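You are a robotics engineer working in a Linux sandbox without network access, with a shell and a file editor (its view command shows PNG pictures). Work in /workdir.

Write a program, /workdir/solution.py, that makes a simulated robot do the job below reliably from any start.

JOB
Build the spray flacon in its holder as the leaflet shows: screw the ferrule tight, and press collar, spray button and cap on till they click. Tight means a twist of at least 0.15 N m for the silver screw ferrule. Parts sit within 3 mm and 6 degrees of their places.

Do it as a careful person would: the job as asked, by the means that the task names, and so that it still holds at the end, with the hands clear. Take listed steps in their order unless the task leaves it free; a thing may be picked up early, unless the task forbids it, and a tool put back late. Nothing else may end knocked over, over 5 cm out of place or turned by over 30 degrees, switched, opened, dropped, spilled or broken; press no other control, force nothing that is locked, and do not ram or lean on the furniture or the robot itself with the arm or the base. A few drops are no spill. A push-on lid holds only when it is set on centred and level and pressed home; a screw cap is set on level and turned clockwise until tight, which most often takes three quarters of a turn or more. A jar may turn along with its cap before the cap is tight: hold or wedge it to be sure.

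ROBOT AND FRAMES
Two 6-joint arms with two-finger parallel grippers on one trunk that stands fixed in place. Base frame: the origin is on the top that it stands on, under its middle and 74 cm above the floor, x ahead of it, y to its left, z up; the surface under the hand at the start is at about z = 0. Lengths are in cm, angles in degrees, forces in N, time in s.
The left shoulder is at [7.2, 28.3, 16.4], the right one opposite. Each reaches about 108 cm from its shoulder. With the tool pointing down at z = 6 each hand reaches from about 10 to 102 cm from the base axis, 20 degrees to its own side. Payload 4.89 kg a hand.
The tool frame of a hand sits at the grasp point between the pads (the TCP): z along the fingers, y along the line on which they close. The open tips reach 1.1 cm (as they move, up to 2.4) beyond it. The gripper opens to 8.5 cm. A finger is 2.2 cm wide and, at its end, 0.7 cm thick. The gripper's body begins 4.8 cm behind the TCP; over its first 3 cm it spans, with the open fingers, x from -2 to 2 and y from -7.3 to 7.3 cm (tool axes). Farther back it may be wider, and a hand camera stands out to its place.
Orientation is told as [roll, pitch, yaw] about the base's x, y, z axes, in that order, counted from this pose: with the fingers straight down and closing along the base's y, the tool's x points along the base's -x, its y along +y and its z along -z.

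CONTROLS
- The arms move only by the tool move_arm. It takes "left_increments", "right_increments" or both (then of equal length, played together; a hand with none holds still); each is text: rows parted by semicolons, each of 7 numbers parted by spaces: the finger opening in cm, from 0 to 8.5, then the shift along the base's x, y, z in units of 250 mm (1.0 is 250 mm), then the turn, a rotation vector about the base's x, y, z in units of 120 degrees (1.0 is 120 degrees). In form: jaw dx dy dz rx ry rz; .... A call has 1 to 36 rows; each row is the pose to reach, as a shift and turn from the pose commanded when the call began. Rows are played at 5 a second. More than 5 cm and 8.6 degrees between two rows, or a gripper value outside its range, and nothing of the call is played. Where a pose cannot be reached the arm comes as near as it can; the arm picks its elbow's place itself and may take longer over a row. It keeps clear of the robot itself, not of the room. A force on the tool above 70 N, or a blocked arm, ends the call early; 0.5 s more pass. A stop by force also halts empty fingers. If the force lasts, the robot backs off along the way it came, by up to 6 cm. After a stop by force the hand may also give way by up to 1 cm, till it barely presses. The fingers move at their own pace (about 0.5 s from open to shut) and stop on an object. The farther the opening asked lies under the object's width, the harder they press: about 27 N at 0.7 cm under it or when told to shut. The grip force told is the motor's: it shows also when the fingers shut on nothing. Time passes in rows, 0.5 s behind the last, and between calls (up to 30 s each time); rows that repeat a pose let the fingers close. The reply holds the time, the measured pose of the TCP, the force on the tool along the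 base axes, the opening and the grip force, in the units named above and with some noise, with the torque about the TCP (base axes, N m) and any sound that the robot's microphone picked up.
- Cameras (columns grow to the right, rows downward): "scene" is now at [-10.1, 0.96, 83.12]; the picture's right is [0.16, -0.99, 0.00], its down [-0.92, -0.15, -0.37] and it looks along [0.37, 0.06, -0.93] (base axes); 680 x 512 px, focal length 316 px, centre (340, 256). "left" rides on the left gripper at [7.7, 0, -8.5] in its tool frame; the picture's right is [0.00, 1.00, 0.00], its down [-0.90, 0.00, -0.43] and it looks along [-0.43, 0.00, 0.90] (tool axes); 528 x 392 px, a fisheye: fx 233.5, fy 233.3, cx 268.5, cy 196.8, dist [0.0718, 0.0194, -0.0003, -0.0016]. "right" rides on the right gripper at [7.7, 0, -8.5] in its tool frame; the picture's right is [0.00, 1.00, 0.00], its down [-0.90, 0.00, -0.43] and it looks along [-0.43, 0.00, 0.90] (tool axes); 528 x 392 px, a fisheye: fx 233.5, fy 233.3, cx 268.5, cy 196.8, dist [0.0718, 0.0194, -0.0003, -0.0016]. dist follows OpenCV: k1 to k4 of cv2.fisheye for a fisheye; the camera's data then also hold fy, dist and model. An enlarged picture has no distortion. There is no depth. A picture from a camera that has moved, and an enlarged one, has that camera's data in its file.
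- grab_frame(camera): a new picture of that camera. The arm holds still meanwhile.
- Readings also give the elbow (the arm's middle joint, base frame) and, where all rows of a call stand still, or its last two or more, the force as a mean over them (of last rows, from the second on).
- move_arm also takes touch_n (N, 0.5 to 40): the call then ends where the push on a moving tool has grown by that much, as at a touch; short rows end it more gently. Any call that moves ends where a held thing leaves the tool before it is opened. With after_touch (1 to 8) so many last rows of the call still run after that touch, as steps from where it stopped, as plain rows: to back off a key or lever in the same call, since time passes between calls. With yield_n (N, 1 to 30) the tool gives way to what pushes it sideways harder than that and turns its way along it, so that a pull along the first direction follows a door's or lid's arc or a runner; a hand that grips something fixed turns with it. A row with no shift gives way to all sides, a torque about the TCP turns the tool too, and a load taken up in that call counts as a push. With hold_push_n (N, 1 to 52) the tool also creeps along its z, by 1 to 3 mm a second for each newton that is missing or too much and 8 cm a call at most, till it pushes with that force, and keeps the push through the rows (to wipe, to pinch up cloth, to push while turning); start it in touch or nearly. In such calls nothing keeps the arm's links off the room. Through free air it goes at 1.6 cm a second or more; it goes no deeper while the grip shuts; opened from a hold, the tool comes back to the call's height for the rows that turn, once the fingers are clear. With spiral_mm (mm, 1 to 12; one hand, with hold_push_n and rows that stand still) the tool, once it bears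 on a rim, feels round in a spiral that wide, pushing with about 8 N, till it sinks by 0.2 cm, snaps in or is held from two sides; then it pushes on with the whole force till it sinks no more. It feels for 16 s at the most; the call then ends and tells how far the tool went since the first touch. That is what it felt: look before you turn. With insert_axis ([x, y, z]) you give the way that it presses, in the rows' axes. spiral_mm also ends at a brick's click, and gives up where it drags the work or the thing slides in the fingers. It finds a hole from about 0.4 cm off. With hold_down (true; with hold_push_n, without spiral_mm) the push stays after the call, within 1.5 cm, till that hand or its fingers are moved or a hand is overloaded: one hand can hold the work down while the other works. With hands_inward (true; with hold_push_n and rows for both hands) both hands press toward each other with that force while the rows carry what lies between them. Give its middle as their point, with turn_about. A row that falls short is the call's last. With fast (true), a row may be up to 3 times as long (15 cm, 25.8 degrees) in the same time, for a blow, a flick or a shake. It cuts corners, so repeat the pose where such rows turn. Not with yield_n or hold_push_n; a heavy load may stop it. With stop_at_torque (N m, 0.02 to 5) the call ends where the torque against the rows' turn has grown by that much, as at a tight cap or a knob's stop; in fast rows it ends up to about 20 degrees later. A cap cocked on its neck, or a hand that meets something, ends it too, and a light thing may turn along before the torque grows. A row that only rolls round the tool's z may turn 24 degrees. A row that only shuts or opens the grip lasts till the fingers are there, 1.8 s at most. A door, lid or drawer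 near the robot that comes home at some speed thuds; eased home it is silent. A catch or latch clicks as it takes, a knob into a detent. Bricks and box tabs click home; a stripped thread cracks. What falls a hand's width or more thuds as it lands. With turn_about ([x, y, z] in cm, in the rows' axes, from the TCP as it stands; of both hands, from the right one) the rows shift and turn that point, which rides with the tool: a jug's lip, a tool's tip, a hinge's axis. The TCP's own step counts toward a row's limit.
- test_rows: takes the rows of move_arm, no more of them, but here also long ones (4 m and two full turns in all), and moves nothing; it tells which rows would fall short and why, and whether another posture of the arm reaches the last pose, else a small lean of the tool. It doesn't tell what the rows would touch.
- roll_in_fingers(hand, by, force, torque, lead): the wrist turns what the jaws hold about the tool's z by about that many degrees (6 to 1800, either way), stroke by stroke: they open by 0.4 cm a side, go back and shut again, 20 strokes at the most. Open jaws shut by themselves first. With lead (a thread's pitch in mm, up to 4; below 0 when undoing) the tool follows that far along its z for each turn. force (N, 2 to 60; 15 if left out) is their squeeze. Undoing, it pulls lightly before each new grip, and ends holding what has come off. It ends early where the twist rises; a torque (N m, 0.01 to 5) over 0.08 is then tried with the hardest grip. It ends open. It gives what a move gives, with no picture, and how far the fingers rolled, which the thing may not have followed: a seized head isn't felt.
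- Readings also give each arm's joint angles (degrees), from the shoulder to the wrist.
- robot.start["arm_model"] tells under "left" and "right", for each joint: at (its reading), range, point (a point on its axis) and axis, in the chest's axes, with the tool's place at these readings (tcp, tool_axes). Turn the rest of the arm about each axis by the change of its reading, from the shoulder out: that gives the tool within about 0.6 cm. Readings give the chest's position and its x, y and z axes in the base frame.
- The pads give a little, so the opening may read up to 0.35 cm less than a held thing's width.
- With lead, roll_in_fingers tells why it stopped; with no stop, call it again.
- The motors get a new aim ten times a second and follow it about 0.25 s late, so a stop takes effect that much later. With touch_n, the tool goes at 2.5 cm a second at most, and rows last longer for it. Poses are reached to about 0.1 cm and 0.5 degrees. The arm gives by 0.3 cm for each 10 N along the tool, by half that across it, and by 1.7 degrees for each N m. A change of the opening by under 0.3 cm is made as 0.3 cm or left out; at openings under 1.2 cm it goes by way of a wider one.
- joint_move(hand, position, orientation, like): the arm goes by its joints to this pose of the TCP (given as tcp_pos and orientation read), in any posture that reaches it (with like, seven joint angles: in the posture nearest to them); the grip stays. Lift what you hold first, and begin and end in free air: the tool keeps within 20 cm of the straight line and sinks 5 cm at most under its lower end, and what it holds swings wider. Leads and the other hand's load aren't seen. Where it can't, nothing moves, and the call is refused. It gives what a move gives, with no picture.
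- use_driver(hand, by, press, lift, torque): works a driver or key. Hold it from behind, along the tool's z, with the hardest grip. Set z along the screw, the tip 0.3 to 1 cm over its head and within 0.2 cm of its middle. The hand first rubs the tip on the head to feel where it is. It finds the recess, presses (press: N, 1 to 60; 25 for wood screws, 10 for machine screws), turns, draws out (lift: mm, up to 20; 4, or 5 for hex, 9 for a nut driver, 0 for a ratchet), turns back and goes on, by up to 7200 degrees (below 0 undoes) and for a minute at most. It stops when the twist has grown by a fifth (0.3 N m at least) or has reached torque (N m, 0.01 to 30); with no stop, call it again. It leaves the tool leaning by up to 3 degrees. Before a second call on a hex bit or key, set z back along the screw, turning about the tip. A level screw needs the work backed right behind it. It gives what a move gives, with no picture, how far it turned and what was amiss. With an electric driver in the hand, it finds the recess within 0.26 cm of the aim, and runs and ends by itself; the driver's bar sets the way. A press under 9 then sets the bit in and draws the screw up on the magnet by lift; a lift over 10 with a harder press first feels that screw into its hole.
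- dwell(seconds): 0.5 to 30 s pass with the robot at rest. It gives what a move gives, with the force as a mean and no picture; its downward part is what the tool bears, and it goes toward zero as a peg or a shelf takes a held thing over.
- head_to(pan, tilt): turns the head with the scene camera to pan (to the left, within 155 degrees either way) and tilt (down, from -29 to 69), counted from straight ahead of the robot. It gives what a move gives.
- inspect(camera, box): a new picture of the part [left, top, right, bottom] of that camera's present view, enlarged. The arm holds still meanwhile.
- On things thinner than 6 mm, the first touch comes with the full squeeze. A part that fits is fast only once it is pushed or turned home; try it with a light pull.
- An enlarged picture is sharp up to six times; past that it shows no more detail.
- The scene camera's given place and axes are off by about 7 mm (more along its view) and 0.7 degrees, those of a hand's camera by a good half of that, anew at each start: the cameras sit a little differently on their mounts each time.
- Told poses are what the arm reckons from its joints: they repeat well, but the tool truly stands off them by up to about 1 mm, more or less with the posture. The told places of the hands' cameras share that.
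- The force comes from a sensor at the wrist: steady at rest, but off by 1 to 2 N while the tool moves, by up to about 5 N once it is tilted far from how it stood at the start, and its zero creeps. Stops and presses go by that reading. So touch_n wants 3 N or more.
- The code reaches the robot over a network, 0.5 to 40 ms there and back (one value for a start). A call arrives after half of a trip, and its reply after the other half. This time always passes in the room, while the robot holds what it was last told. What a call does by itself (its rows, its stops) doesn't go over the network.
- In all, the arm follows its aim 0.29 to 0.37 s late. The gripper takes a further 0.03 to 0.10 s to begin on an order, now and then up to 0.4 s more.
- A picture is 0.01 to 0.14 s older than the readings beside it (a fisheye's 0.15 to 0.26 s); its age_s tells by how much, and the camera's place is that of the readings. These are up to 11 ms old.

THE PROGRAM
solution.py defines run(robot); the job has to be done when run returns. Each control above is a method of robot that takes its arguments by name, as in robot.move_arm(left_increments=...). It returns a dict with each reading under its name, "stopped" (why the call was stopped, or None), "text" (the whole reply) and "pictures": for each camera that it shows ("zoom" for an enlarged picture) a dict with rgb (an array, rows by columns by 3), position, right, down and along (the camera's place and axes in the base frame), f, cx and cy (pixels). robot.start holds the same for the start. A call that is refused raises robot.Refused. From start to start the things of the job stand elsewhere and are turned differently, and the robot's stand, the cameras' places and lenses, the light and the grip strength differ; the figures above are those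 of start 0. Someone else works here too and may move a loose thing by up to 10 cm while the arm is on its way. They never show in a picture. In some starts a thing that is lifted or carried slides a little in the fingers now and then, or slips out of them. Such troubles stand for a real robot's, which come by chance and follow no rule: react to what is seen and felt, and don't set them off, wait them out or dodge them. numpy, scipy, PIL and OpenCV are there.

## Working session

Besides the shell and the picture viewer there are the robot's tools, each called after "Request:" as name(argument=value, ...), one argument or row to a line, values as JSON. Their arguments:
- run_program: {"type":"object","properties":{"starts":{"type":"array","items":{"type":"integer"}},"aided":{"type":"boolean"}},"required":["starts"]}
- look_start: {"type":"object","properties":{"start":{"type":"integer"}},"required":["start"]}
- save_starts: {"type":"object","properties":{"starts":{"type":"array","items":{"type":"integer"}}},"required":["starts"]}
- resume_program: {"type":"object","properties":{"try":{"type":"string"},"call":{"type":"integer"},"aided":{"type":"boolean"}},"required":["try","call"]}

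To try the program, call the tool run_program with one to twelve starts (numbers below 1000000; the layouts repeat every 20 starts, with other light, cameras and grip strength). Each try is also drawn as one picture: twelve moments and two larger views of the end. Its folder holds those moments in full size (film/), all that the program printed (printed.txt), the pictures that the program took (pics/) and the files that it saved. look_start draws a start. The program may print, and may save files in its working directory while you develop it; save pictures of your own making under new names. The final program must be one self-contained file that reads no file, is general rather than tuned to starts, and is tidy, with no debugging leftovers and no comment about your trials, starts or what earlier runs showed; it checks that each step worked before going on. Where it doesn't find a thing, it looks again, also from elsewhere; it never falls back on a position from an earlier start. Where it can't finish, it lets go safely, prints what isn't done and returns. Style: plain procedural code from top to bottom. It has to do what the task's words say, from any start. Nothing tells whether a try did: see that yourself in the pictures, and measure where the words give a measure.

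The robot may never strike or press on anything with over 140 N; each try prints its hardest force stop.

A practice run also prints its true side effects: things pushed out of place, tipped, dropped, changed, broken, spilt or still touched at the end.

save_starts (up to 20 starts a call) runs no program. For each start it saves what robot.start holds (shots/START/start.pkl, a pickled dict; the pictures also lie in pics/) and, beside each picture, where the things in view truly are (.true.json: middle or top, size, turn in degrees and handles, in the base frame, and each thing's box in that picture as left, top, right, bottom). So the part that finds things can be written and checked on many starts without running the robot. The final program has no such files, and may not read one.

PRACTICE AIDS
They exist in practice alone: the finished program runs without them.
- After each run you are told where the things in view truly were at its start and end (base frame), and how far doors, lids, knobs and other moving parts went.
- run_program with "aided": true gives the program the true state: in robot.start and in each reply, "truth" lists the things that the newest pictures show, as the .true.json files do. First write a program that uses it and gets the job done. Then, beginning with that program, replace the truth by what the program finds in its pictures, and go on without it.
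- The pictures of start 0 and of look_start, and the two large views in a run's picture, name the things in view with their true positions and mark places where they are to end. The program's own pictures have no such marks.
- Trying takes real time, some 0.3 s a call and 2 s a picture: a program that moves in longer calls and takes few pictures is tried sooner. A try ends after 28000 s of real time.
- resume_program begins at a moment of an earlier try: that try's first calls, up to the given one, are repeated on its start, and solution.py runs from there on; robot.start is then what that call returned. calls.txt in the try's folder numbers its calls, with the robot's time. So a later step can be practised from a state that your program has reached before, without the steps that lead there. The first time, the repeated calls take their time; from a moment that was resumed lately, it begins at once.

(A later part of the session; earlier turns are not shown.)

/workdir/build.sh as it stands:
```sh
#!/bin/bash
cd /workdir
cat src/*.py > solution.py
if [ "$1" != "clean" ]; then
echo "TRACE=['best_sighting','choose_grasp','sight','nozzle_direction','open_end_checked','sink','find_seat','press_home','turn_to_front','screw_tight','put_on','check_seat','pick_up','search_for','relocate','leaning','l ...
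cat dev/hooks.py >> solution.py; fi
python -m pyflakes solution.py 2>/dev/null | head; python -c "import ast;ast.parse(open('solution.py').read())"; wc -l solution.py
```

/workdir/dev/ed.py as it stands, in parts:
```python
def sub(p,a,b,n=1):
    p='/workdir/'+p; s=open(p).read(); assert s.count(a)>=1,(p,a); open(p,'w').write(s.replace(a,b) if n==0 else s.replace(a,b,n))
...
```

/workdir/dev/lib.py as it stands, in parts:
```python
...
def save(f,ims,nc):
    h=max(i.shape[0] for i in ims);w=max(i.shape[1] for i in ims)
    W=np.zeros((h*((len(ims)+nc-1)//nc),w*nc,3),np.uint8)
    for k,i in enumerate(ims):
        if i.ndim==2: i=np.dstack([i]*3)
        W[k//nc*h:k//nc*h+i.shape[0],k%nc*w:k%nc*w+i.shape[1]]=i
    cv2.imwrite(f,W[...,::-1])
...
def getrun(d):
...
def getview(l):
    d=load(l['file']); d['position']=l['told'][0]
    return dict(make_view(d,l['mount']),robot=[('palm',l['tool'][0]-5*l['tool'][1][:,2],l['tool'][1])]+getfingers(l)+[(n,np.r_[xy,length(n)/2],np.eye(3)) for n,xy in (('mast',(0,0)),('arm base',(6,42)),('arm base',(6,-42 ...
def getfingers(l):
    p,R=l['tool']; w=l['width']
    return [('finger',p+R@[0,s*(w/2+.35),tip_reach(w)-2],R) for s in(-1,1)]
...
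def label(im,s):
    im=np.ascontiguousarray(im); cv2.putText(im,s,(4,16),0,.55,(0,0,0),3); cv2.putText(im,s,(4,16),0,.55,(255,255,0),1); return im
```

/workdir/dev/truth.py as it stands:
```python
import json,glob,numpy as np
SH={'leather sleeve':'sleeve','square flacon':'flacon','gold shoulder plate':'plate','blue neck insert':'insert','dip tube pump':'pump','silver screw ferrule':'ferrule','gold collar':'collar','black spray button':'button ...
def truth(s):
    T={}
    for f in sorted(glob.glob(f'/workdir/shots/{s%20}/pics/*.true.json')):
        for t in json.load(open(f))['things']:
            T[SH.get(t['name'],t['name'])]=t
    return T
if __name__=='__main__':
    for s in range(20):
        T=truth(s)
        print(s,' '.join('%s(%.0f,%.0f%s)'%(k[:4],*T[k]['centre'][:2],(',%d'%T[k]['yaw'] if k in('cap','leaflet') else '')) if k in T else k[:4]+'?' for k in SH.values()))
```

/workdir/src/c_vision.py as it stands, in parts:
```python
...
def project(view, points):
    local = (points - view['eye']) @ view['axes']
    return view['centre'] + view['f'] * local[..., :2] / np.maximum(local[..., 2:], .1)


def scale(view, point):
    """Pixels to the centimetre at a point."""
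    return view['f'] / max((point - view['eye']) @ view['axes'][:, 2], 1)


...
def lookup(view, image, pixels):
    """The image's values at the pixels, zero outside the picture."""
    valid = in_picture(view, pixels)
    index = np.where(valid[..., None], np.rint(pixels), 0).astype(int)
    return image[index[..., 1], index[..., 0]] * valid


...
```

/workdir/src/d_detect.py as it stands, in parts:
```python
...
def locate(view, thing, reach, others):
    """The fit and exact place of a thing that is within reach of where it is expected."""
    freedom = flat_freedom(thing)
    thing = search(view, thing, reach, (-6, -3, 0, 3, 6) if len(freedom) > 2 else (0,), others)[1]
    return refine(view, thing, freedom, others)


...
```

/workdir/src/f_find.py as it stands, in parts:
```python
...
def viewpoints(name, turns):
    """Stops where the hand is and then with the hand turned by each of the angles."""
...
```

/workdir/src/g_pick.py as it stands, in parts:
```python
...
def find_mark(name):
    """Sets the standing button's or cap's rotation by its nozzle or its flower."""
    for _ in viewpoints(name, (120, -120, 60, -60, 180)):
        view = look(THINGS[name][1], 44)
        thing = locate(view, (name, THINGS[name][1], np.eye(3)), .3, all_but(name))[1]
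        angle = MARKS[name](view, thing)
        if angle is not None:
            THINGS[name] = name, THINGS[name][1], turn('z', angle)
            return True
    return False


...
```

```bash
cd /workdir && cat src/h_build.py src/e_motion.py
```

```text
# ---------------------------------------------------------------- building

def stack_top():
    return max([length('holder')] + [SEATS[name] + length(name) for name in STATE['built']])


def seated(name, yaw=None):
    """The part at its place on what is built so far."""
    holder = THINGS['holder']
    shift, turned = STATE['lean']
    yaw = yaw_of(holder) + turned if yaw is None else yaw
    return name, np.r_[holder[1][:2] + shift, SEATS[name] + length(name) / 2], turn('z', yaw)


def built_things():
    return [THINGS[name] for name in ['holder'] + STATE['built']]


def pose_for(middle, yaw):
    """The hand's pose that brings the held part's middle to a point."""
    return np.r_[middle - carried([0, 0, 0, yaw, 0], STATE['held'])[1], yaw, 0]


def front():
    """The direction of the flacon's front, which faces the robot."""
    return 180 + wrap(yaw_of(THINGS['holder']) - 90, 180)


def placing_pose(name):
    """The hand's pose that puts the held part on its seat, turned as the leaflet shows it."""
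    hand, target = STATE['hand'], seated(name)
    own = yaw_of(carried([0, 0, 0, 0, 0], STATE['held']))
    if name == 'ferrule':
        yaws = [heading(hand, target[1]) + 150]
    elif name == 'button':
        yaws = front() - own + np.array([0, 90])
    elif name == 'cap':
        yaws = front() - own + np.arange(0, 360, 60)
    elif is_round(name):
        yaws = np.arange(0, 360, 30)
    else:
        yaws = yaw_of(target) - own + np.array([0, 180])
    columns = obstacles('holder')
    options = []
    for rank, yaw in enumerate(yaws):
        yaw = within_wrist(hand, target[1], yaw)
        if yaw is not None:
            pose = pose_for(target[1], yaw)
            cost = crowding(hand_balls(hand, raised(pose, 1), STATE['width'] + 1.4), columns)
            options.append((rank if name == 'button' else cost + abs(yaw - arm()['pose'][3]) / 1000, pose))
    return min(options, key=lambda option: option[0])[1]


def above_seat():
    """How far the held part's foot is above its seat."""
    name, middle, _ = in_hand()
    return middle[2] - length(name) / 2 - SEATS[name]


def measure_in_hand():
    """Corrects from a picture how the part sits in the fingers, in which it may have slid; True if its mark shows."""
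    position, rotation = measured()
    thing = name, middle, _ = in_hand()
    view = close_look(thing)
    freedom = [[*rotation[:, 1] / 10, 0, 0, 0], [0, 0, .5, 0, 0, 0]] + [[0, 0, 0, 0, 0, 3]] * (not is_round(name))
    others = fingers() + built_things()
    fits = [refine(view, shifted(thing, [0, 0, -slid, 0, 0, 0]), freedom, others) for slid in np.arange(0, 1.3, .25)]
    score, thing = max(fits, key=lambda fit: fit[0] - .05 * abs(fit[1][1][2] - middle[2]))
    mark = MARKS[name](view, thing) if name in MARKS else None
    if mark is not None:
        thing = shifted(thing, [0, 0, 0, 0, 0, mark - yaw_of(thing)])
    if score > .3:
        STATE['held'] = name, (thing[1] - position) @ rotation, rotation.T @ thing[2]
    return score > .3 and mark is not None


def sink(name):
    """Lowers the held part till it is borne; True if that is at its seat, or its catch or thread."""
    for force in (5, 9):
        move([raised(arm()['pose'], -above_seat() + CATCHES.get(name, 0) - .6)], step=.3, touch_n=force)
        if not still_held():
            return False
        if above_seat() < CATCHES.get(name, 0) + .2:
            return True
    measure_in_hand()
    return above_seat() < CATCHES.get(name, 0) + .2


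def find_seat(name, yaw):
    """Sinks the held part onto its seat; where it catches on a rim, tries again beside that place."""
    for dx, dy in ((0, 0), (0, 0), (.1, 0), (-.1, 0), (0, .1), (0, -.1)):
        goal = pose_for(seated(name)[1] + [dx, dy, 0], yaw)
        glide([at_height(goal, arm()['pose'][2])])
        if sink(name):
            return True
        if not still_held():
            return False
        move([raised(arm()['pose'], .3)])
    move([at_height(pose_for(seated(name)[1], yaw), arm()['pose'][2])])
    move(hold=3, hold_push_n=8, spiral_mm=4)
    return still_held() and sink(name)


def turn_to_front(name):
    """Turns the button or cap on its catch till its mark is seen at the front; False if this grip will not do."""
    for _ in range(4):
        seen = measure_in_hand()
        error = wrap(front() - yaw_of(in_hand()), 60 if name == 'cap' else 360)
        if not seen or abs(error) > 45:
            return False
        if abs(error) < 1.5:
            return True
        move([pose_for(in_hand()[1], arm()['pose'][3] + error)], swing=4)
    return False


def press_home():
    """Presses the held part down till it clicks."""
    for force in (14, 24, 34):
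        if not STATE['clicked'] and still_held():
            move([raised(arm()['pose'], -max(above_seat(), 0) - .2 - force / STIFFNESS)], step=.2, touch_n=force)
    return STATE['clicked']


def stroke(by, **options):
    """Turns the gripped ferrule; how far it went clockwise, and whether the twist stopped it."""
    start = arm()['pose']
    move([start - [0, 0, 0, by, 0]], **options)
    return start[3] - arm()['pose'][3], 'torque' in str(STATE['reply']['stopped'])


def grip_afresh(wound):
    """Opens, winds the wrist that far anticlockwise from its middle and takes the ferrule again."""
    move(jaw=STATE['width'] + 1.4, hold=1)
    ferrule = shifted(seated('ferrule'), [0, 0, .2, 0, 0, 0])
    glide([grasp_pose(ferrule, heading(STATE['hand'], ferrule[1]) + wound, STATE['width'])], swing=20)
    move(jaw=0, hold=2)
    return holds(STATE['width'])


def screw_tight():
    """Turns the ferrule clockwise, stroke by stroke, till the twist is well over what tight asks."""
    turned, snug = 0, False
    for _ in range(12):
        if snug:
            more, stopped = stroke(90, swing=3, stop_at_torque=TIGHT)
        else:
            more, stopped = stroke(288, swing=8, hold_push_n=4, stop_at_torque=.08)
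        turned += more
        if snug and stopped:
            if turned > THREAD_ANGLE * .7:
                return True
            # Binding so early means that it is cocked: back it off till it lies level again.
            while turned > -45 and grip_afresh(-150):
                turned += min(-45, stroke(max(-288, -turned - 60), swing=8)[0])
            turned = 0
        snug = stopped and not snug
        if not grip_afresh(150):
            break
    let_go()
    raise RuntimeError('the ferrule does not get tight')


def put_on(name):
    """Sets the held part on its seat and makes it fast; True if that is done."""
    if on_thread():
        return grip_afresh(150) and screw_tight()
    goal = placing_pose(name)
    arrived = travel(raised(goal, stack_top() - SEATS[name] + 1.5))
    if not still_held() or not arrived:
        return False
    measure_in_hand()
    yaw = placing_pose(name)[3] if name in MARKS or not is_round(name) else goal[3]
    STATE['clicked'] = False
    if not find_seat(name, yaw):
        return False
    if name == 'ferrule':
        return screw_tight()
    if name in MARKS and not turn_to_front(name) and still_held():
        let_go()
        return False
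    return press_home() if name in CLICKING else True


def check_seat(name):
    """Looks at the part just let go; if it sits right, its place guides the next one."""
    expected = seated(name)
    for _ in viewpoints(name, (90, -90, 180)):
        others = built_things() + fingers()
        view = look(expected[1] + [0, 0, length(name) / 2 - 1], 70)
        score, thing = locate(view, expected, .25, others)
        shift = thing[1][:2] - THINGS['holder'][1][:2]
        if score > .35 and np.linalg.norm(shift) < .33:
            STATE['lean'] = np.clip(shift, -.13, .13), wrap(yaw_of(thing) - yaw_of(THINGS['holder']), 180)
            return True
    return False


def put_aside():
    """Lifts the held part off the flacon and stands it on free table, the pump in its stand."""
    STATE['upset'] = True
    move([raised(arm()['pose'], max(1, stack_top() + 1.5 - surface(in_hand())[:, 2].min()))], step=1.5)
    if still_held():
        start = arm()['pose']
        ends = settings(STATE['hand'], STATE['held'], start, STATE['width'], start[4], obstacles())
        set_down(next((end for end in ends[:30] if reachable(route(end))), STATE['taken_at']))


def mount(name):
    """Picks a part up and puts it on, again and again till it sits."""
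    for _ in range(20):
        if pick_up(name) and put_on(name):
            let_go()
            if check_seat(name) or name in CATCHES:
                THINGS[name] = seated(name)
                STATE['built'].append(name)
                return
            STATE['upset'] = True
        elif still_held():
            put_aside()
    raise RuntimeError('the %s does not go on' % name)


def set_up(robot):
    start = robot.start
    THINGS.clear()
    STATE.update(robot=robot, reply=start, held=None, width=0, clicked=False, built=[], overviews=[], surveyed={},
                 lean=(np.zeros(2), 0), clutter=[np.zeros((0, 3))] * 2, upset=False, missed=[], failed=[])
    for hand in ('left', 'right'):
        STATE['hand'] = hand
        lens = start['pictures'][hand]
        camera = measured()[1].T @ np.c_[lens['right'], lens['down'], lens['along']], lens
        ARMS[hand] = {'jaw': 8.5, 'pose': np.zeros(5), 'mount': np.zeros(6), 'camera': camera, 'offsets': [],
                      'base': np.add(start['arm_model'][hand]['point'][0], start['chest position'])[:2]}
        adopt_measured_pose()
        if hand == 'left':
            park()
    feet = [('mast', (0, 0))] + [('arm base', ARMS[hand]['base']) for hand in ARMS]
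    STATE['own body'] = [(name, np.r_[xy, length(name) / 2], np.eye(3)) for name, xy in feet]
    move([at_height(arm()['pose'], 36)])


def run(robot):
    set_up(robot)
    try:
        survey()
        for name in ORDER:
            mount(name)
    except (RuntimeError, robot.Refused) as trouble:
        print('Stopped: %s.' % trouble)
        if still_held():
            put_aside()
    move([raised(arm()['pose'], 8)])
    missing = [name for name in ORDER if name not in STATE['built']]
    print('Not mounted: %s.' % ', '.join(missing) if missing else 'The flacon is built.')


# ---------------------------------------------------------------- moving
# A pose is (x, y, z, yaw, pitch) of the working hand; pitch 0 points the fingers straight down.

def arm():
    return ARMS[STATE['hand']]


def other_hand():
    return 'left' if STATE['hand'] == 'right' else 'right'


def reading(name):
    return np.array(STATE['reply'][STATE['hand'] + '_' + name], float)


def frame(pose):
    return np.array(pose[:3], float), turn('ZY', pose[3:]) @ DOWN


def measured():
    return reading('tcp_pos'), turn('xyz', reading('orientation')) @ DOWN


def raised(pose, by):
    return np.add(pose, [0, 0, by, 0, 0])


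def at_height(pose, z):
    return raised(pose, z - pose[2])


def adopt_measured_pose():
    joints = reading('joint angles')
    roughly = SIDE[STATE['hand']] * (joints[0] - joints[6])
    _, pitch, yaw = reading('orientation')
    pitch = next((p for p in (0, arm()['pose'][4]) if abs(pitch - p) < 3), pitch)
    arm().update(pose=np.r_[reading('tcp_pos'), roughly + wrap(yaw - roughly), pitch], aim=measured(), checks=0)


def trim_aim():
    """Draws the reckoned aim towards where the hand has come to rest in free air."""
    arm()['checks'] += 1
    gain = max(.3, 1 / arm()['checks'])
    (position, rotation), (goal, turned) = measured(), arm()['aim']
    twist = Rotation.from_matrix(rotation @ turned.T).as_rotvec(degrees=True)
    arm()['aim'] = goal + gain * (position - goal), spin(gain * twist) @ turned


def waypoints(path, step, swing):
    poses = [arm()['pose']]
    for goal in path:
        change = goal - poses[-1]
        count = int(np.ceil(max(np.linalg.norm(change[:3]) / step, np.linalg.norm(change[3:]) / swing) - 1e-6))
        poses += [poses[-1] + change * (k + 1) / count for k in range(count)]
    return poses[1:]


def increments(poses):
    position, rotation = arm()['aim']
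    rows = []
    for goal, turned in map(frame, poses):
        twist = Rotation.from_matrix(turned @ rotation.T).as_rotvec(degrees=True)
        rows.append(' '.join('%.5f' % v for v in (arm()['jaw'], *(goal - position) / 25, *twist / 120)))
    return {STATE['hand'] + '_increments': '; '.join(rows)}


def reachable(path):
    poses = waypoints(path, 12, 30) or [arm()['pose']]
    try:
        return 'fall short' not in STATE['robot'].test_rows(**increments(poses[-36:]))['text']
    except STATE['robot'].Refused:
        return False


def move(path=(), jaw=None, hold=0, step=4.5, swing=8., **options):
    """Moves the working hand through the poses; True if it got to the last one unhindered."""
    if jaw is not None:
        arm()['jaw'] = float(np.clip(jaw, 0, 8.5))
    canted = abs(frame(arm()['pose'])[1] - arm()['aim'][1]).max() > .009
    poses = [arm()['pose']] * int(canted) + waypoints(path, step, swing)
    poses += (poses[-1:] or [arm()['pose']]) * hold
    for first in range(0, len(poses), 36):
        chunk, before = poses[first:first + 36], arm()['pose']
        reply = STATE['reply'] = STATE['robot'].move_arm(**increments(chunk), **options)
        STATE['clicked'] |= 'heard: snap' in reply['text'] or 'heard: click' in reply['text']
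        arm()['pose'], arm()['aim'] = chunk[-1], frame(chunk[-1])
        (position, rotation), (goal, turned) = measured(), arm()['aim']
        astray = np.linalg.norm(position - goal) > .25 or abs(rotation - turned).max() > .03
        if reply['stopped'] or astray or 'hold_push_n' in options:
            adopt_measured_pose()
            if 'touch_n' in options and np.allclose(np.delete(chunk[-1] - before, 2), 0):
                arm()['pose'] = at_height(before, position[2])
                arm()['aim'] = frame(arm()['pose'])
            return False
    return True


def glide(path, **options):
    """A move through free air that ends at rest."""
    if not move(path, hold=2, **options):
        return False
    trim_aim()
    return True


def look(point, half):
    """An enlarged picture round a point, so many pixels of the camera's own picture to each side."""
    position, rotation = measured()
    axes, lens = arm()['camera']
    x, y, z = ((point - position) @ rotation - CAMERA) @ axes
    aside = np.hypot(x, y) + 1e-6
    pixel = [lens['cx'], lens['cy']] + lens['f'] * np.arctan2(aside, z) * np.array([x, y]) / aside
    corner = np.clip(pixel - half, 0, np.array(lens['rgb'].shape[1::-1]) - 2 * half)
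    box = [int(v) for v in (*corner, *corner + 2 * half)]
    picture = STATE['robot'].inspect(camera=STATE['hand'], box=box)['pictures']['zoom']
    arm()['offsets'].append(picture['position'] - position - rotation @ CAMERA)
    picture = dict(picture, position=picture['position'] - np.median(arm()['offsets'], axis=0))
    palm = 'palm', position - 5 * rotation[:, 2], rotation
    return dict(make_view(picture, arm()['mount']), robot=[palm, *fingers(), *STATE['own body']])


def tip_reach(width):
    """How far the fingertips stand out beyond the tool's point at an opening."""
    return np.sqrt(5.715 ** 2 - (width / 2 - .6) ** 2) - 3.315


def fingers():
    """The two fingers as things, for what they hide."""
    position, rotation = measured()
    width = float(reading('grip_width'))
    return [('finger', position + rotation @ [0, side * (width / 2 + .35), tip_reach(width) - 2], rotation)
            for side in (-1, 1)]


# ---------------------------------------------------------------- keeping clear

def heading(hand, point):
    """The direction in which the arm stretches when its wrist is over a point."""
    x, y = np.subtract(point[:2], ARMS[hand]['base'])
    return np.degrees(np.arctan2(y, x) - SIDE[hand] * np.arcsin(min(1, SHOULDER / np.hypot(x, y))))


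def within_wrist(hand, point, yaw):
    """The yaw, give or take whole turns, that the wrist can reach over a point, or None."""
    offset = wrap(yaw - heading(hand, point))
    return heading(hand, point) + offset if abs(offset) < 166 else None


def hand_balls(hand, pose, jaw):
    """Balls (x, y, z, radius) that cover fingers, gripper, camera, wrist and the forearm's end."""
    tip, y = tip_reach(jaw), jaw / 2
    half = [(x, y + out, tip - back, r) for x in (-.65, .65)
            for out, back, r in ((.4, .45, .45), (.55, 1.5, .6), (.7, 2.6, .7), (1.2, 3.8, .9), (2.2, 5, 1.1))]
    half += [(0, 5.6, -6.5, 1.3), (0, 5.2, -8.5, 1.3), (0, 2.8, -6.6, 1.9)]
    balls = np.array(half + [(x, -y, z, r) for x, y, z, r in half]
                     + [(0, 0, z, 4) for z in (-10.5, -14, -18)] + [(7.7, 0, -9.5, 2.3), (5, 0, -12, 2)])
    position, rotation = frame(pose)
    balls[:, :3] = balls[:, :3] @ rotation.T + position
    wrist = position - 24.2 * rotation[:, 2]
    forward, leftward, _ = turn('z', heading(hand, wrist)).T
    link = np.cross(rotation[:, 2], leftward)
    knuckle = wrist - 10 * link / np.linalg.norm(link)
    forearm = knuckle - SHOULDER * SIDE[hand] * leftward
    links = [wrist, knuckle, (knuckle + forearm) / 2, forearm, forearm - [0, 0, 3.5], forearm - 8 * forward + [0, 0, 2]]
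    return np.vstack([balls, np.c_[links, np.full(len(links), 5.)]])


def obstacles(*leave_out):
    """Columns (x, y, height) of the known things, and of the clutter with sloping and upright sides."""
    return [np.vstack([surface(thing) for thing in STATE['own body'] + all_but(*leave_out)]), *STATE['clutter']]


def gap(balls, columns):
    """The least distance between the balls and the columns."""
    near = columns[np.all((columns[:, :2] > balls[:, :2].min(0) - 8) & (columns[:, :2] < balls[:, :2].max(0) + 8), 1)]
    if not len(near):
        return 8
    apart = balls[:, None, :3] - near
    apart[..., 2] = np.maximum(apart[..., 2], 0)
    return (np.linalg.norm(apart, axis=2) - balls[:, 3:]).min()


def crowding(balls, columns):
    """Zero with room all round, and growing as the balls come near or into things."""
    over_table = min(z - r for _, _, z, r in balls if r > 1.5)
    gaps = [over_table] + [gap(balls, c) for c in columns]
    return np.maximum(0, np.subtract((.5, 1.2, 1.8, 1.2), gaps)) @ (3, 3, 3, .4)


def map_clutter(known):
    """Marks whatever the survey shows besides bare table and the known things, as high as its pictures allow."""
    grid = table_grid(1.)
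    heights = np.full(grid.shape[:2], 27.)
    pictured = np.zeros(grid.shape[:2], bool)
    for view in STATE['overviews']:
        tints(view)
        free = cv2.medianBlur((view['table'] | silhouette(view, known, .5)).astype(np.uint8), 5)
        pictured |= in_picture(view, project(view, grid))
        for z in range(0, 27, 2):
            heights = np.where(lookup(view, free, project(view, grid + [0, 0, z])), np.minimum(heights, z), heights)
    heights *= pictured
    ahead = grid[..., 0] > 25
    behind = np.maximum.accumulate(ahead & (heights > 8), axis=0)
    STATE.update(cluttered=heights > 0, unknown=behind | (ahead & ~pictured))
    # The leaflet leans away from the robot, but its ends are upright.
    sloping = np.minimum(heights, 2.8 * distance_transform_edt(heights > 0, sampling=(1, 8)))
    STATE['clutter'] = [np.c_[grid[heights > 0][:, :2], h[heights > 0]] for h in (sloping, heights)]


def free_places(room):
    """Places on the table with nothing within so many centimetres."""
    columns = obstacles()
    return [np.array([x, y]) for x in range(16, 49, 4) for y in range(-34, 35, 4)
            if min(gap(np.array([[x, y, 0, room]]), c) for c in columns) > 0]


def carried(pose, held):
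    """A part, given in the hand's axes, where it is when the hand is at a pose."""
    name, middle, rotation = held
    position, turned = frame(pose)
    return name, position + turned @ middle, turned @ rotation


def route(goal, start=None):
    """The lowest path up, across and down to a pose that clears everything."""
    start, held = arm()['pose'] if start is None else start, STATE['held']
    columns = obstacles()
    for height in np.arange(max(start[2], goal[2]), 33, 3):
        clear = True
        for share in np.linspace(0, 1, int(np.linalg.norm((goal - start) * [1, 1, 0, .15, .3]) / 3) + 2):
            pose = at_height(start + (goal - start) * share, height)
            balls = hand_balls(STATE['hand'], pose, arm()['jaw'])
            if held:
                load = surface(carried(pose, held))
                balls = np.vstack([balls, np.c_[load, np.zeros(len(load))][::4]])
            clear = clear and gap(balls, columns[0]) > 1.4 and gap(balls, columns[1]) > 1.4
        if clear:
            break
    else:
        height = max(start[2], goal[2], 33)
    return [at_height(start, height), at_height(goal, height), goal]


def travel(goal, jaw=None):
    """Goes to a pose through free air and comes to rest there."""
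    goal = np.array(goal, float)
    if jaw is not None:
        arm()['jaw'] = min(jaw, 8.5)
    if glide(route(goal)):
        return True
    return not STATE['reply']['stopped'] and np.linalg.norm(arm()['pose'] - goal) < 3 and glide([goal])


def parking_path():
    """The arc on which the working arm swings outwards and back, out of the other's way."""
    side = SIDE[STATE['hand']]
    return [np.r_[arm()['base'] + (turn('z', -side * angle) @ [reach, SHOULDER * side, 0])[:2], 40, -side * angle, 0]
            for angle, reach in PARKING]


def park():
    move([at_height(arm()['pose'], 40)])
    if not move(parking_path()):
        raise RuntimeError('the %s arm cannot get out of the way' % STATE['hand'])


def switch_to(hand):
    if hand != STATE['hand']:
        park()
        THINGS['holder'] = ARMS[hand].get('holder', THINGS['holder'])
        STATE['hand'] = hand
        move(parking_path()[::-1])
```

```bash
cd /workdir && cat > dev/t60.py <<'E'
exec(open('/workdir/dev/lib.py').read())
L=getrun('034_start421')
ims=[]
for i,l in enumerate(L):
    if l['who']=='find_mark' and len(ims)<12:
        v=getview(l); t=l['things']['button']
        f=locate(v,('button',t[1],np.eye(3)),.3,getfingers(l))[1]
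        to=v['eye']-f[1]; va=np.degrees(np.arctan2(to[1],to[0]))
        angles = va + np.arange(-75, 76); light=v['root'].min(2); middle=f[1]
        def band(z, spread):
            around = np.radians(angles[:, None] + np.linspace(-spread, spread, 5))
            points = np.dstack([.7 * np.cos(around), .7 * np.sin(around), np.full(around.shape, z - .66)]) + middle
            return lookup(v, light, project(v, points)).mean(1)
        c=(band(.82, 7) + band(.95, 14) + band(1.06, 7)) / 3 - np.maximum(band(.4, 10), band(.55, 10))
        tr=[t for t in l['truth'] if 'button' in t['name']]
        print(i,'view',round(va),'max',c.max().round(2),'at',round(angles[c.argmax()]),'base',band(.45,10).mean().round(1),f[1],tr)
        cc=project(v,f[1]); k=200/1.5/scale(v,f[1])
        im=cv2.warpAffine(v['rgb'],np.float32([[k,0,200-cc[0]*k],[0,k,200-cc[1]*k]]),(400,400),flags=cv2.INTER_CUBIC)
        ims.append(label(im,'%d view %d'%(i,va)))
save('pics/show.png',ims,4)
E
python dev/t60.py
```

```text
51 view 0 max 4.13 at 57 base 7.8 [25.208 26.594  0.66 ] [{'name': 'black spray button', 'centre': [25.2, 26.6, 0.7], 'size': [1.4, 1.4, 1.4], 'yaw': 148.0, 'tilt': 0, 'foot_top_z': [0.0, 1.4]}]
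52 view -121 max 0.5 at -67 base 7.6 [25.274 26.561  0.66 ] [{'name': 'black spray button', 'centre': [25.2, 26.6, 0.7], 'size': [1.4, 1.4, 1.4], 'yaw': 148.0, 'tilt': 0, 'foot_top_z': [0.0, 1.4]}]
53 view -60 max 0.67 at -131 base 7.4 [25.251 26.616  0.66 ] [{'name': 'black spray button', 'centre': [25.2, 26.6, 0.7], 'size': [1.4, 1.4, 1.4], 'yaw': 148.0, 'tilt': 0, 'foot_top_z': [0.0, 1.4]}]
54 view 179 max 0.31 at 104 base 7.7 [25.254 26.516  0.66 ] [{'name': 'black spray button', 'centre': [25.2, 26.6, 0.7], 'size': [1.4, 1.4, 1.4], 'yaw': 148.0, 'tilt': 0, 'foot_top_z': [0.0, 1.4]}]
57 view 180 max 0.23 at 251 base 7.8 [25.277 26.514  0.66 ] [{'name': 'black spray button', 'centre': [25.2, 26.6, 0.7], 'size': [1.4, 1.4, 1.4], 'yaw': 148.0, 'tilt': 0, 'foot_top_z': [0.0, 1.4]}]
58 view -61 max 0.76 at -134 base 7.3 [25.248 26.603  0.66 ] [{'name': 'black spray button', 'centre': [25.2, 26.6, 0.7], 'size': [1.4, 1.4, 1.4], 'yaw': 148.0, 'tilt': 0, 'foot_top_z': [0.0, 1.4]}]
59 view -121 max 0.54 at -67 base 7.7 [25.274 26.58   0.66 ] [{'name': 'black spray button', 'centre': [25.2, 26.6, 0.7], 'size': [1.4, 1.4, 1.4], 'yaw': 148.0, 'tilt': 0, 'foot_top_z': [0.0, 1.4]}]
60 view 119 max 4.26 at 58 base 8.2 [25.224 26.519  0.66 ] [{'name': 'black spray button', 'centre': [25.2, 26.6, 0.7], 'size': [1.4, 1.4, 1.4], 'yaw': 148.0, 'tilt': 0, 'foot_top_z': [0.0, 1.4]}]
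63 view 119 max 4.09 at 59 base 8.0 [25.209 26.523  0.66 ] [{'name': 'black spray button', 'centre': [25.2, 26.6, 0.7], 'size': [1.4, 1.4, 1.4], 'yaw': 148.0, 'tilt': 0, 'foot_top_z': [0.0, 1.4]}]
64 view -120 max 0.5 at -69 base 7.4 [25.247 26.563  0.66 ] [{'name': 'black spray button', 'centre': [25.2, 26.6, 0.7], 'size': [1.4, 1.4, 1.4], 'yaw': 148.0, 'tilt': 0, 'foot_top_z': [0.0, 1.4]}]
65 view -1 max 4.19 at 57 base 7.9 [25.195 26.617  0.66 ] [{'name': 'black spray button', 'centre': [25.2, 26.6, 0.7], 'size': [1.4, 1.4, 1.4], 'yaw': 148.0, 'tilt': 0, 'foot_top_z': [0.0, 1.4]}]
66 view -180 max 0.34 at -255 base 7.7 [25.244 26.521  0.66 ] [{'name': 'black spray button', 'centre': [25.2, 26.6, 0.7], 'size': [1.4, 1.4, 1.4], 'yaw': 148.0, 'tilt': 0, 'foot_top_z': [0.0, 1.4]}]
```

View /workdir/pics/show.png

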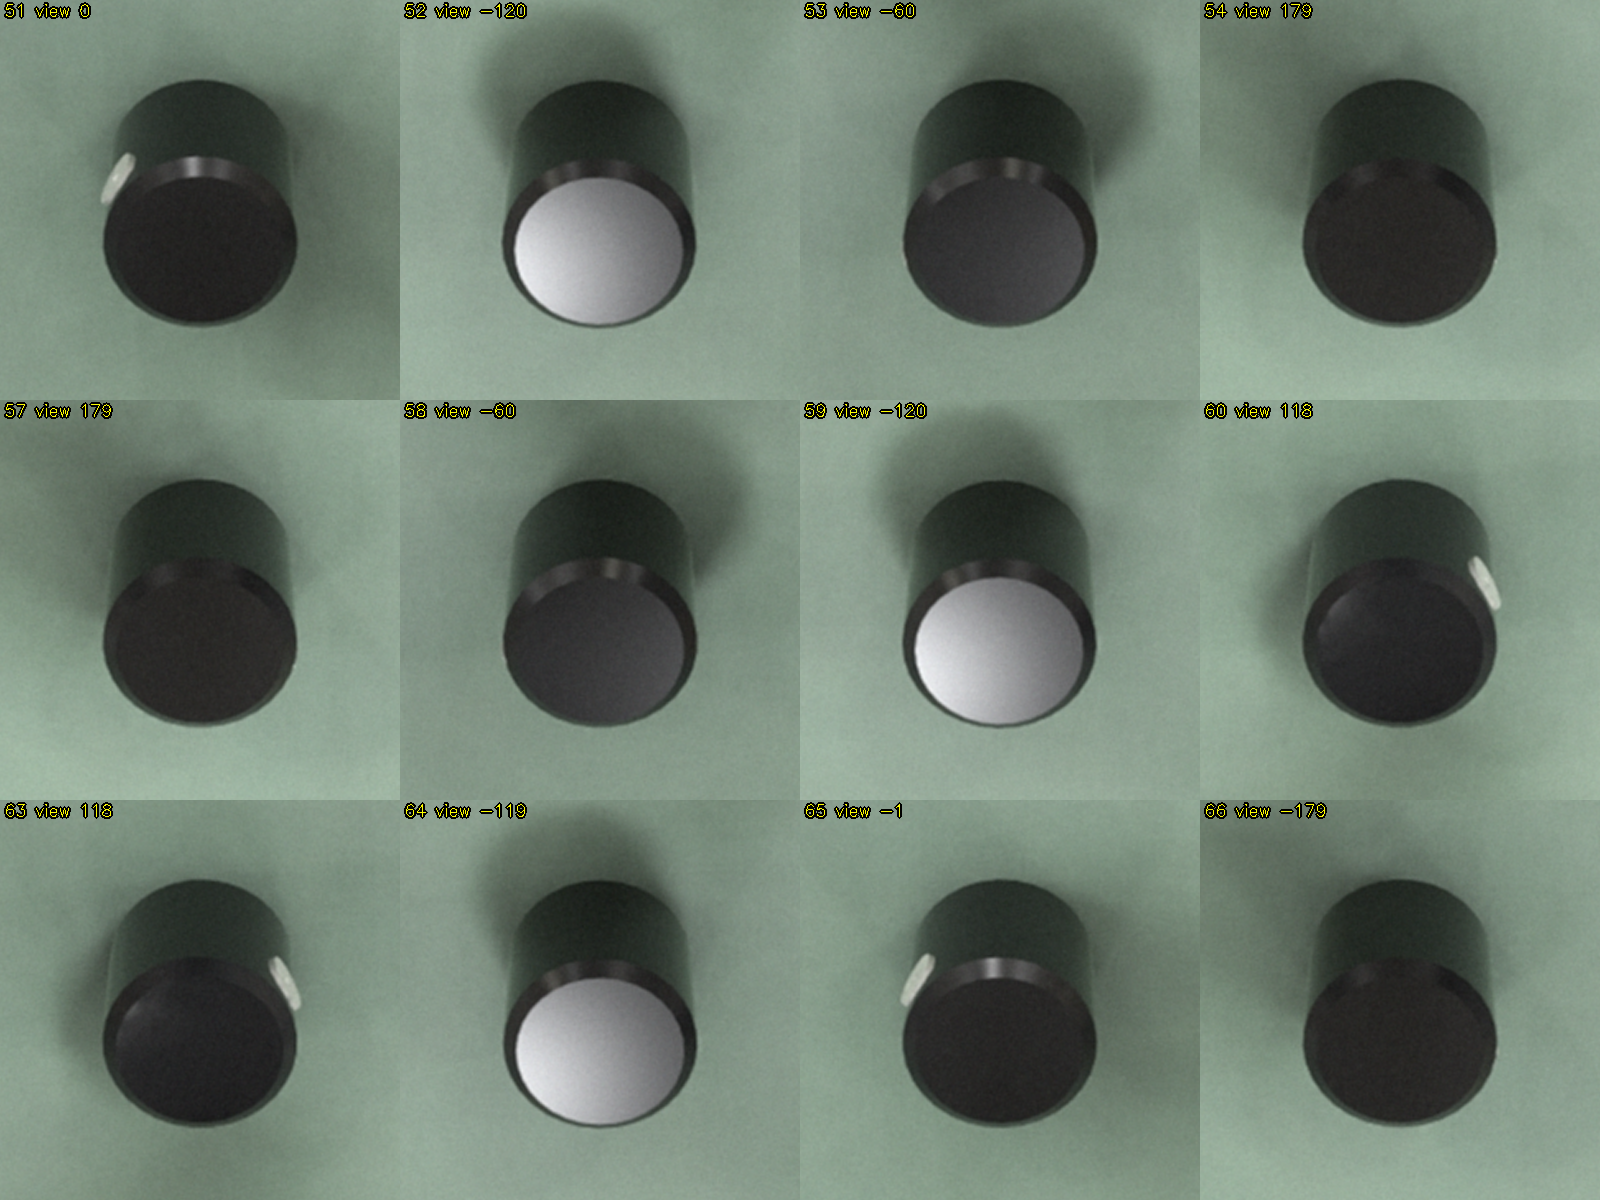

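```bash
cd /workdir && cat nearbuild.sh && tail -45 solution.py | head -60 && cat dev/ed.py
```

```text
#!/bin/bash
cd /workdir; ./build.sh; echo "WHICH='$1'.split(); SEED=${2:-0}; ONLY_LOOK=${3:-0}" >> solution.py; cat dev/drop3.py >> solution.py
def measure_in_hand():
    a = in_hand(); r = _mih(); b = in_hand(); _say('   in hand', _fmt(b), 'd', b[1] - a[1], 'dyaw %.1f' % wrap(yaw_of(b) - yaw_of(a)), 'above %.2f' % above_seat(), [(t['centre'], t['tilt'], t['yaw']) for t in STATE.get('truth') or [] if a[0] in t['name']]); return r
_calibrate = calibrate
def calibrate():
    _calibrate(); _say('calibrated', STATE['hand'], np.round(arm()['mount'], 3), _fmt(arm()['holder']))
_run = run
def run(robot):
    inspect = robot.inspect
    class Spy:
        start = robot.start; Refused = robot.Refused
        def __getattr__(self, n):
            f = getattr(robot, n)
            def g(**k):
                r = f(**k)
                if n == 'inspect': STATE['truth'] = r.get('truth')
                return r
            return g
    t0 = time.time(); c0 = time.process_time()
    out = sys.stdout; sys.stdout = open('trace.txt', 'w')
    try: _run(Spy())
    except Exception: traceback.print_exc(file=sys.stdout); print('Stopped: CRASH', traceback.format_exc()[-300:].replace('\n', ' '))
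    finally:
        sys.stdout.close(); sys.stdout = out
        pickle.dump(dict(log=LOG, clutter=STATE['clutter']), open('log.pkl', 'wb'))
        print(''.join(l for l in open('trace.txt') if l.startswith(('Stopped', 'Not m', 'The fl'))).strip(), STATE.get('drops', ''), [l.split()[1] for l in open('trace.txt') if 'has slipped' in l], 'real %d cpu %d' % (time.time() - t0, time.process_time() - c0))
WHICH='flacon flacon sleeve sleeve plate plate plate pump collar ferrule cap'.split(); SEED=5; ONLY_LOOK=0

# ================= DATA COLLECTION (dev) =================
_put_on0 = put_on
class Done(RuntimeError): pass
def collect(): return look(THINGS['holder'][1] + [0, 0, 2], 110)
def put_on(name):
    rng = np.random.default_rng(int(STATE['robot'].start['pictures']['left']['rgb'].sum()) % 100000 + SEED)
    which = rng.choice(WHICH)
    if name != which: return _put_on0(name)
    a, r = rng.uniform(0, 2 * np.pi), rng.uniform(*RANGE[name])
    goal = raised(placing_pose(name), stack_top() - SEATS[name] + 1.5) + [r * np.cos(a), r * np.sin(a), 0, rng.uniform(-25, 25), 0]
    travel(goal); _say('DROP', _fmt(in_hand())); STATE['drops'] = [name]
    move(jaw=STATE['width'] + 1.5, hold=4); move(jaw=0, hold=2); still_held()
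    if not ONLY_LOOK: WHICH[:] = ['none']; return False
    point = np.r_[THINGS['holder'][1][:2], stack_top() + 13]
    for yaw in (-120, 0, 120):
        travel([*point, heading(STATE['hand'], point) + yaw, 0], 8.5); collect()
    raise Done('collected')
RANGE = {'sleeve': (.8, 6), 'flacon': (1.5, 6.5), 'plate': (.5, 5), 'pump': (1, 5), 'collar': (1, 4), 'ferrule': (1, 4), 'cap': (1, 4)}

def sub(p,a,b,n=1):
    p='/workdir/'+p; s=open(p).read(); assert s.count(a)>=1,(p,a); open(p,'w').write(s.replace(a,b) if n==0 else s.replace(a,b,n))
def between(p,a,b,new):
    p='/workdir/'+p; s=open(p).read(); i=s.index(a); j=s.index(b,i) if b else len(s); open(p,'w').write(s[:i]+new+s[j:])
```

```bash
cd /workdir && python - <<'E'
exec(open('dev/ed.py').read())
sub('src/g_pick.py',"viewpoints(name, (120, -120, 60, -60, 180)):","viewpoints(name, (120, -120, 60, -60, 180, *range(-150, 180, 60))):")
E
./nearbuild.sh "flacon flacon sleeve sleeve plate plate plate pump collar ferrule cap" 5 0
```

```text
1764 solution.py
```

Request:
run_program(
  starts=[421],
  aided=true,
)

```text
start 421: the program ran to its end; ended at 575 s after 326 calls; force stops 0; side effects: none; picture: runs/035_start421/film.png
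truly, at the start (base frame, cm): leather sleeve middle [46.1, 37.5, 1.8], turned 71.0 degrees; square flacon middle [21.5, -1.4, 4.5], turned -118.0 degrees; gold shoulder plate middle [29.3, 29.9, 0.6], turned -38.0 degrees; dip tube pump middle [42.0, 20.5, 5.8], turned -90.0 degrees; silver screw ferrule middle [29.2, -19.9, 1.3], turned -104.0 degrees; gold collar middle [30.3, -4.9, 1.6], turned -10.0 degrees; black spray button middle [27.1, 21.9, 0.7], turned -46.0 degrees; walnut cap middle [35.7, -17.3, 1.9], turned 81.0 degrees; flacon leaflet middle [56.7, 6.8, 13.3], turned -95.0 degrees; red hose coupling middle [37.9, 48.5, 0.8], turned -90.0 degrees; red hose coupling middle [37.9, 58.5, 0.8], turned -90.0 degrees; blue hose coupling middle [37.9, 66.5, 0.8], turned -90.0 degrees
truly, at the end (base frame, cm): leather sleeve middle [33.0, 6.5, 2.6], turned 89.0 degrees; square flacon middle [33.0, 6.5, 5.7], turned 89.0 degrees; gold shoulder plate middle [33.0, 6.5, 8.1], turned -91.0 degrees; dip tube pump middle [33.0, 6.5, 7.7], turned -90.0 degrees; gold collar middle [33.0, 6.5, 10.3], turned -24.0 degrees; black spray button middle [33.0, 6.5, 12.9], turned -90.0 degrees; walnut cap middle [33.0, 6.5, 11.8], turned 91.0 degrees; flacon leaflet middle [56.7, 6.8, 13.3], turned -95.0 degrees
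The flacon has slipped out of the fingers.
The flacon is built. ['flacon'] ['flacon', 'plate'] real 1000 cpu 107
```

```bash
cd /workdir && ./build.sh clean && awk 'length>120' solution.py | wc -l && python -m pyflakes solution.py; grep -n -i -E "truth|trace|pickle|open\(|imwrite|debug|start [0-9]|TODO" solution.py; python - <<'E'
import ast,re
s=open('/workdir/solution.py').read()
t=ast.parse(s)
names=[n.name for n in t.body if isinstance(n,ast.FunctionDef)]+[x.id for n in t.body if isinstance(n,ast.Assign) for x in n.targets if isinstance(x,ast.Name)]
print('unused:',[n for n in names if len(re.findall(r'\b'+n+r'\b',s))<2])
E
grep -n "#" solution.py | grep -v -- "-----"; cp solution.py dev/solution_036_clean.py; rm -rf dev/src_036; cp -r src dev/src_036; md5sum solution.py
```

```text
1686 solution.py
0
unused: ['run']
8:# Every thing is a stack of prisms: (bottom, top, half length, half width, corner radius, solid).
31:# The tilt at which a part lies when it has fallen over, where that is not 90 degrees.
33:# Colour ranges against the table's colour: (less green, warmer, brighter), as logarithms.
46:# The leaflet's order, with each part's seat (height of its foot) and the fingertips' height on it.
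55:# For parts with one open end: the radius at which that end is dark, and how dark against its rim.
71:STATE = {}    # the robot, its last reply, the working hand and what that holds
72:ARMS = {}     # for each hand: its aim, its camera and the holder as it sees it
73:THINGS = {}   # name: (name, middle, rotation) of everything whose place is known
356:        # In glare the table's green is cut off, and a shiny thing turns white.
523:# A pose is (x, y, z, yaw, pitch) of the working hand; pitch 0 points the fingers straight down.
726:    # The leaflet leans away from the robot, but its ends are upright.
1584:            # Binding so early means that it is cocked: back it off till it lies level again.
6dd0218c96e92de494b6bac21f67ff19  solution.py
python3.13: No module named pyflakes
```

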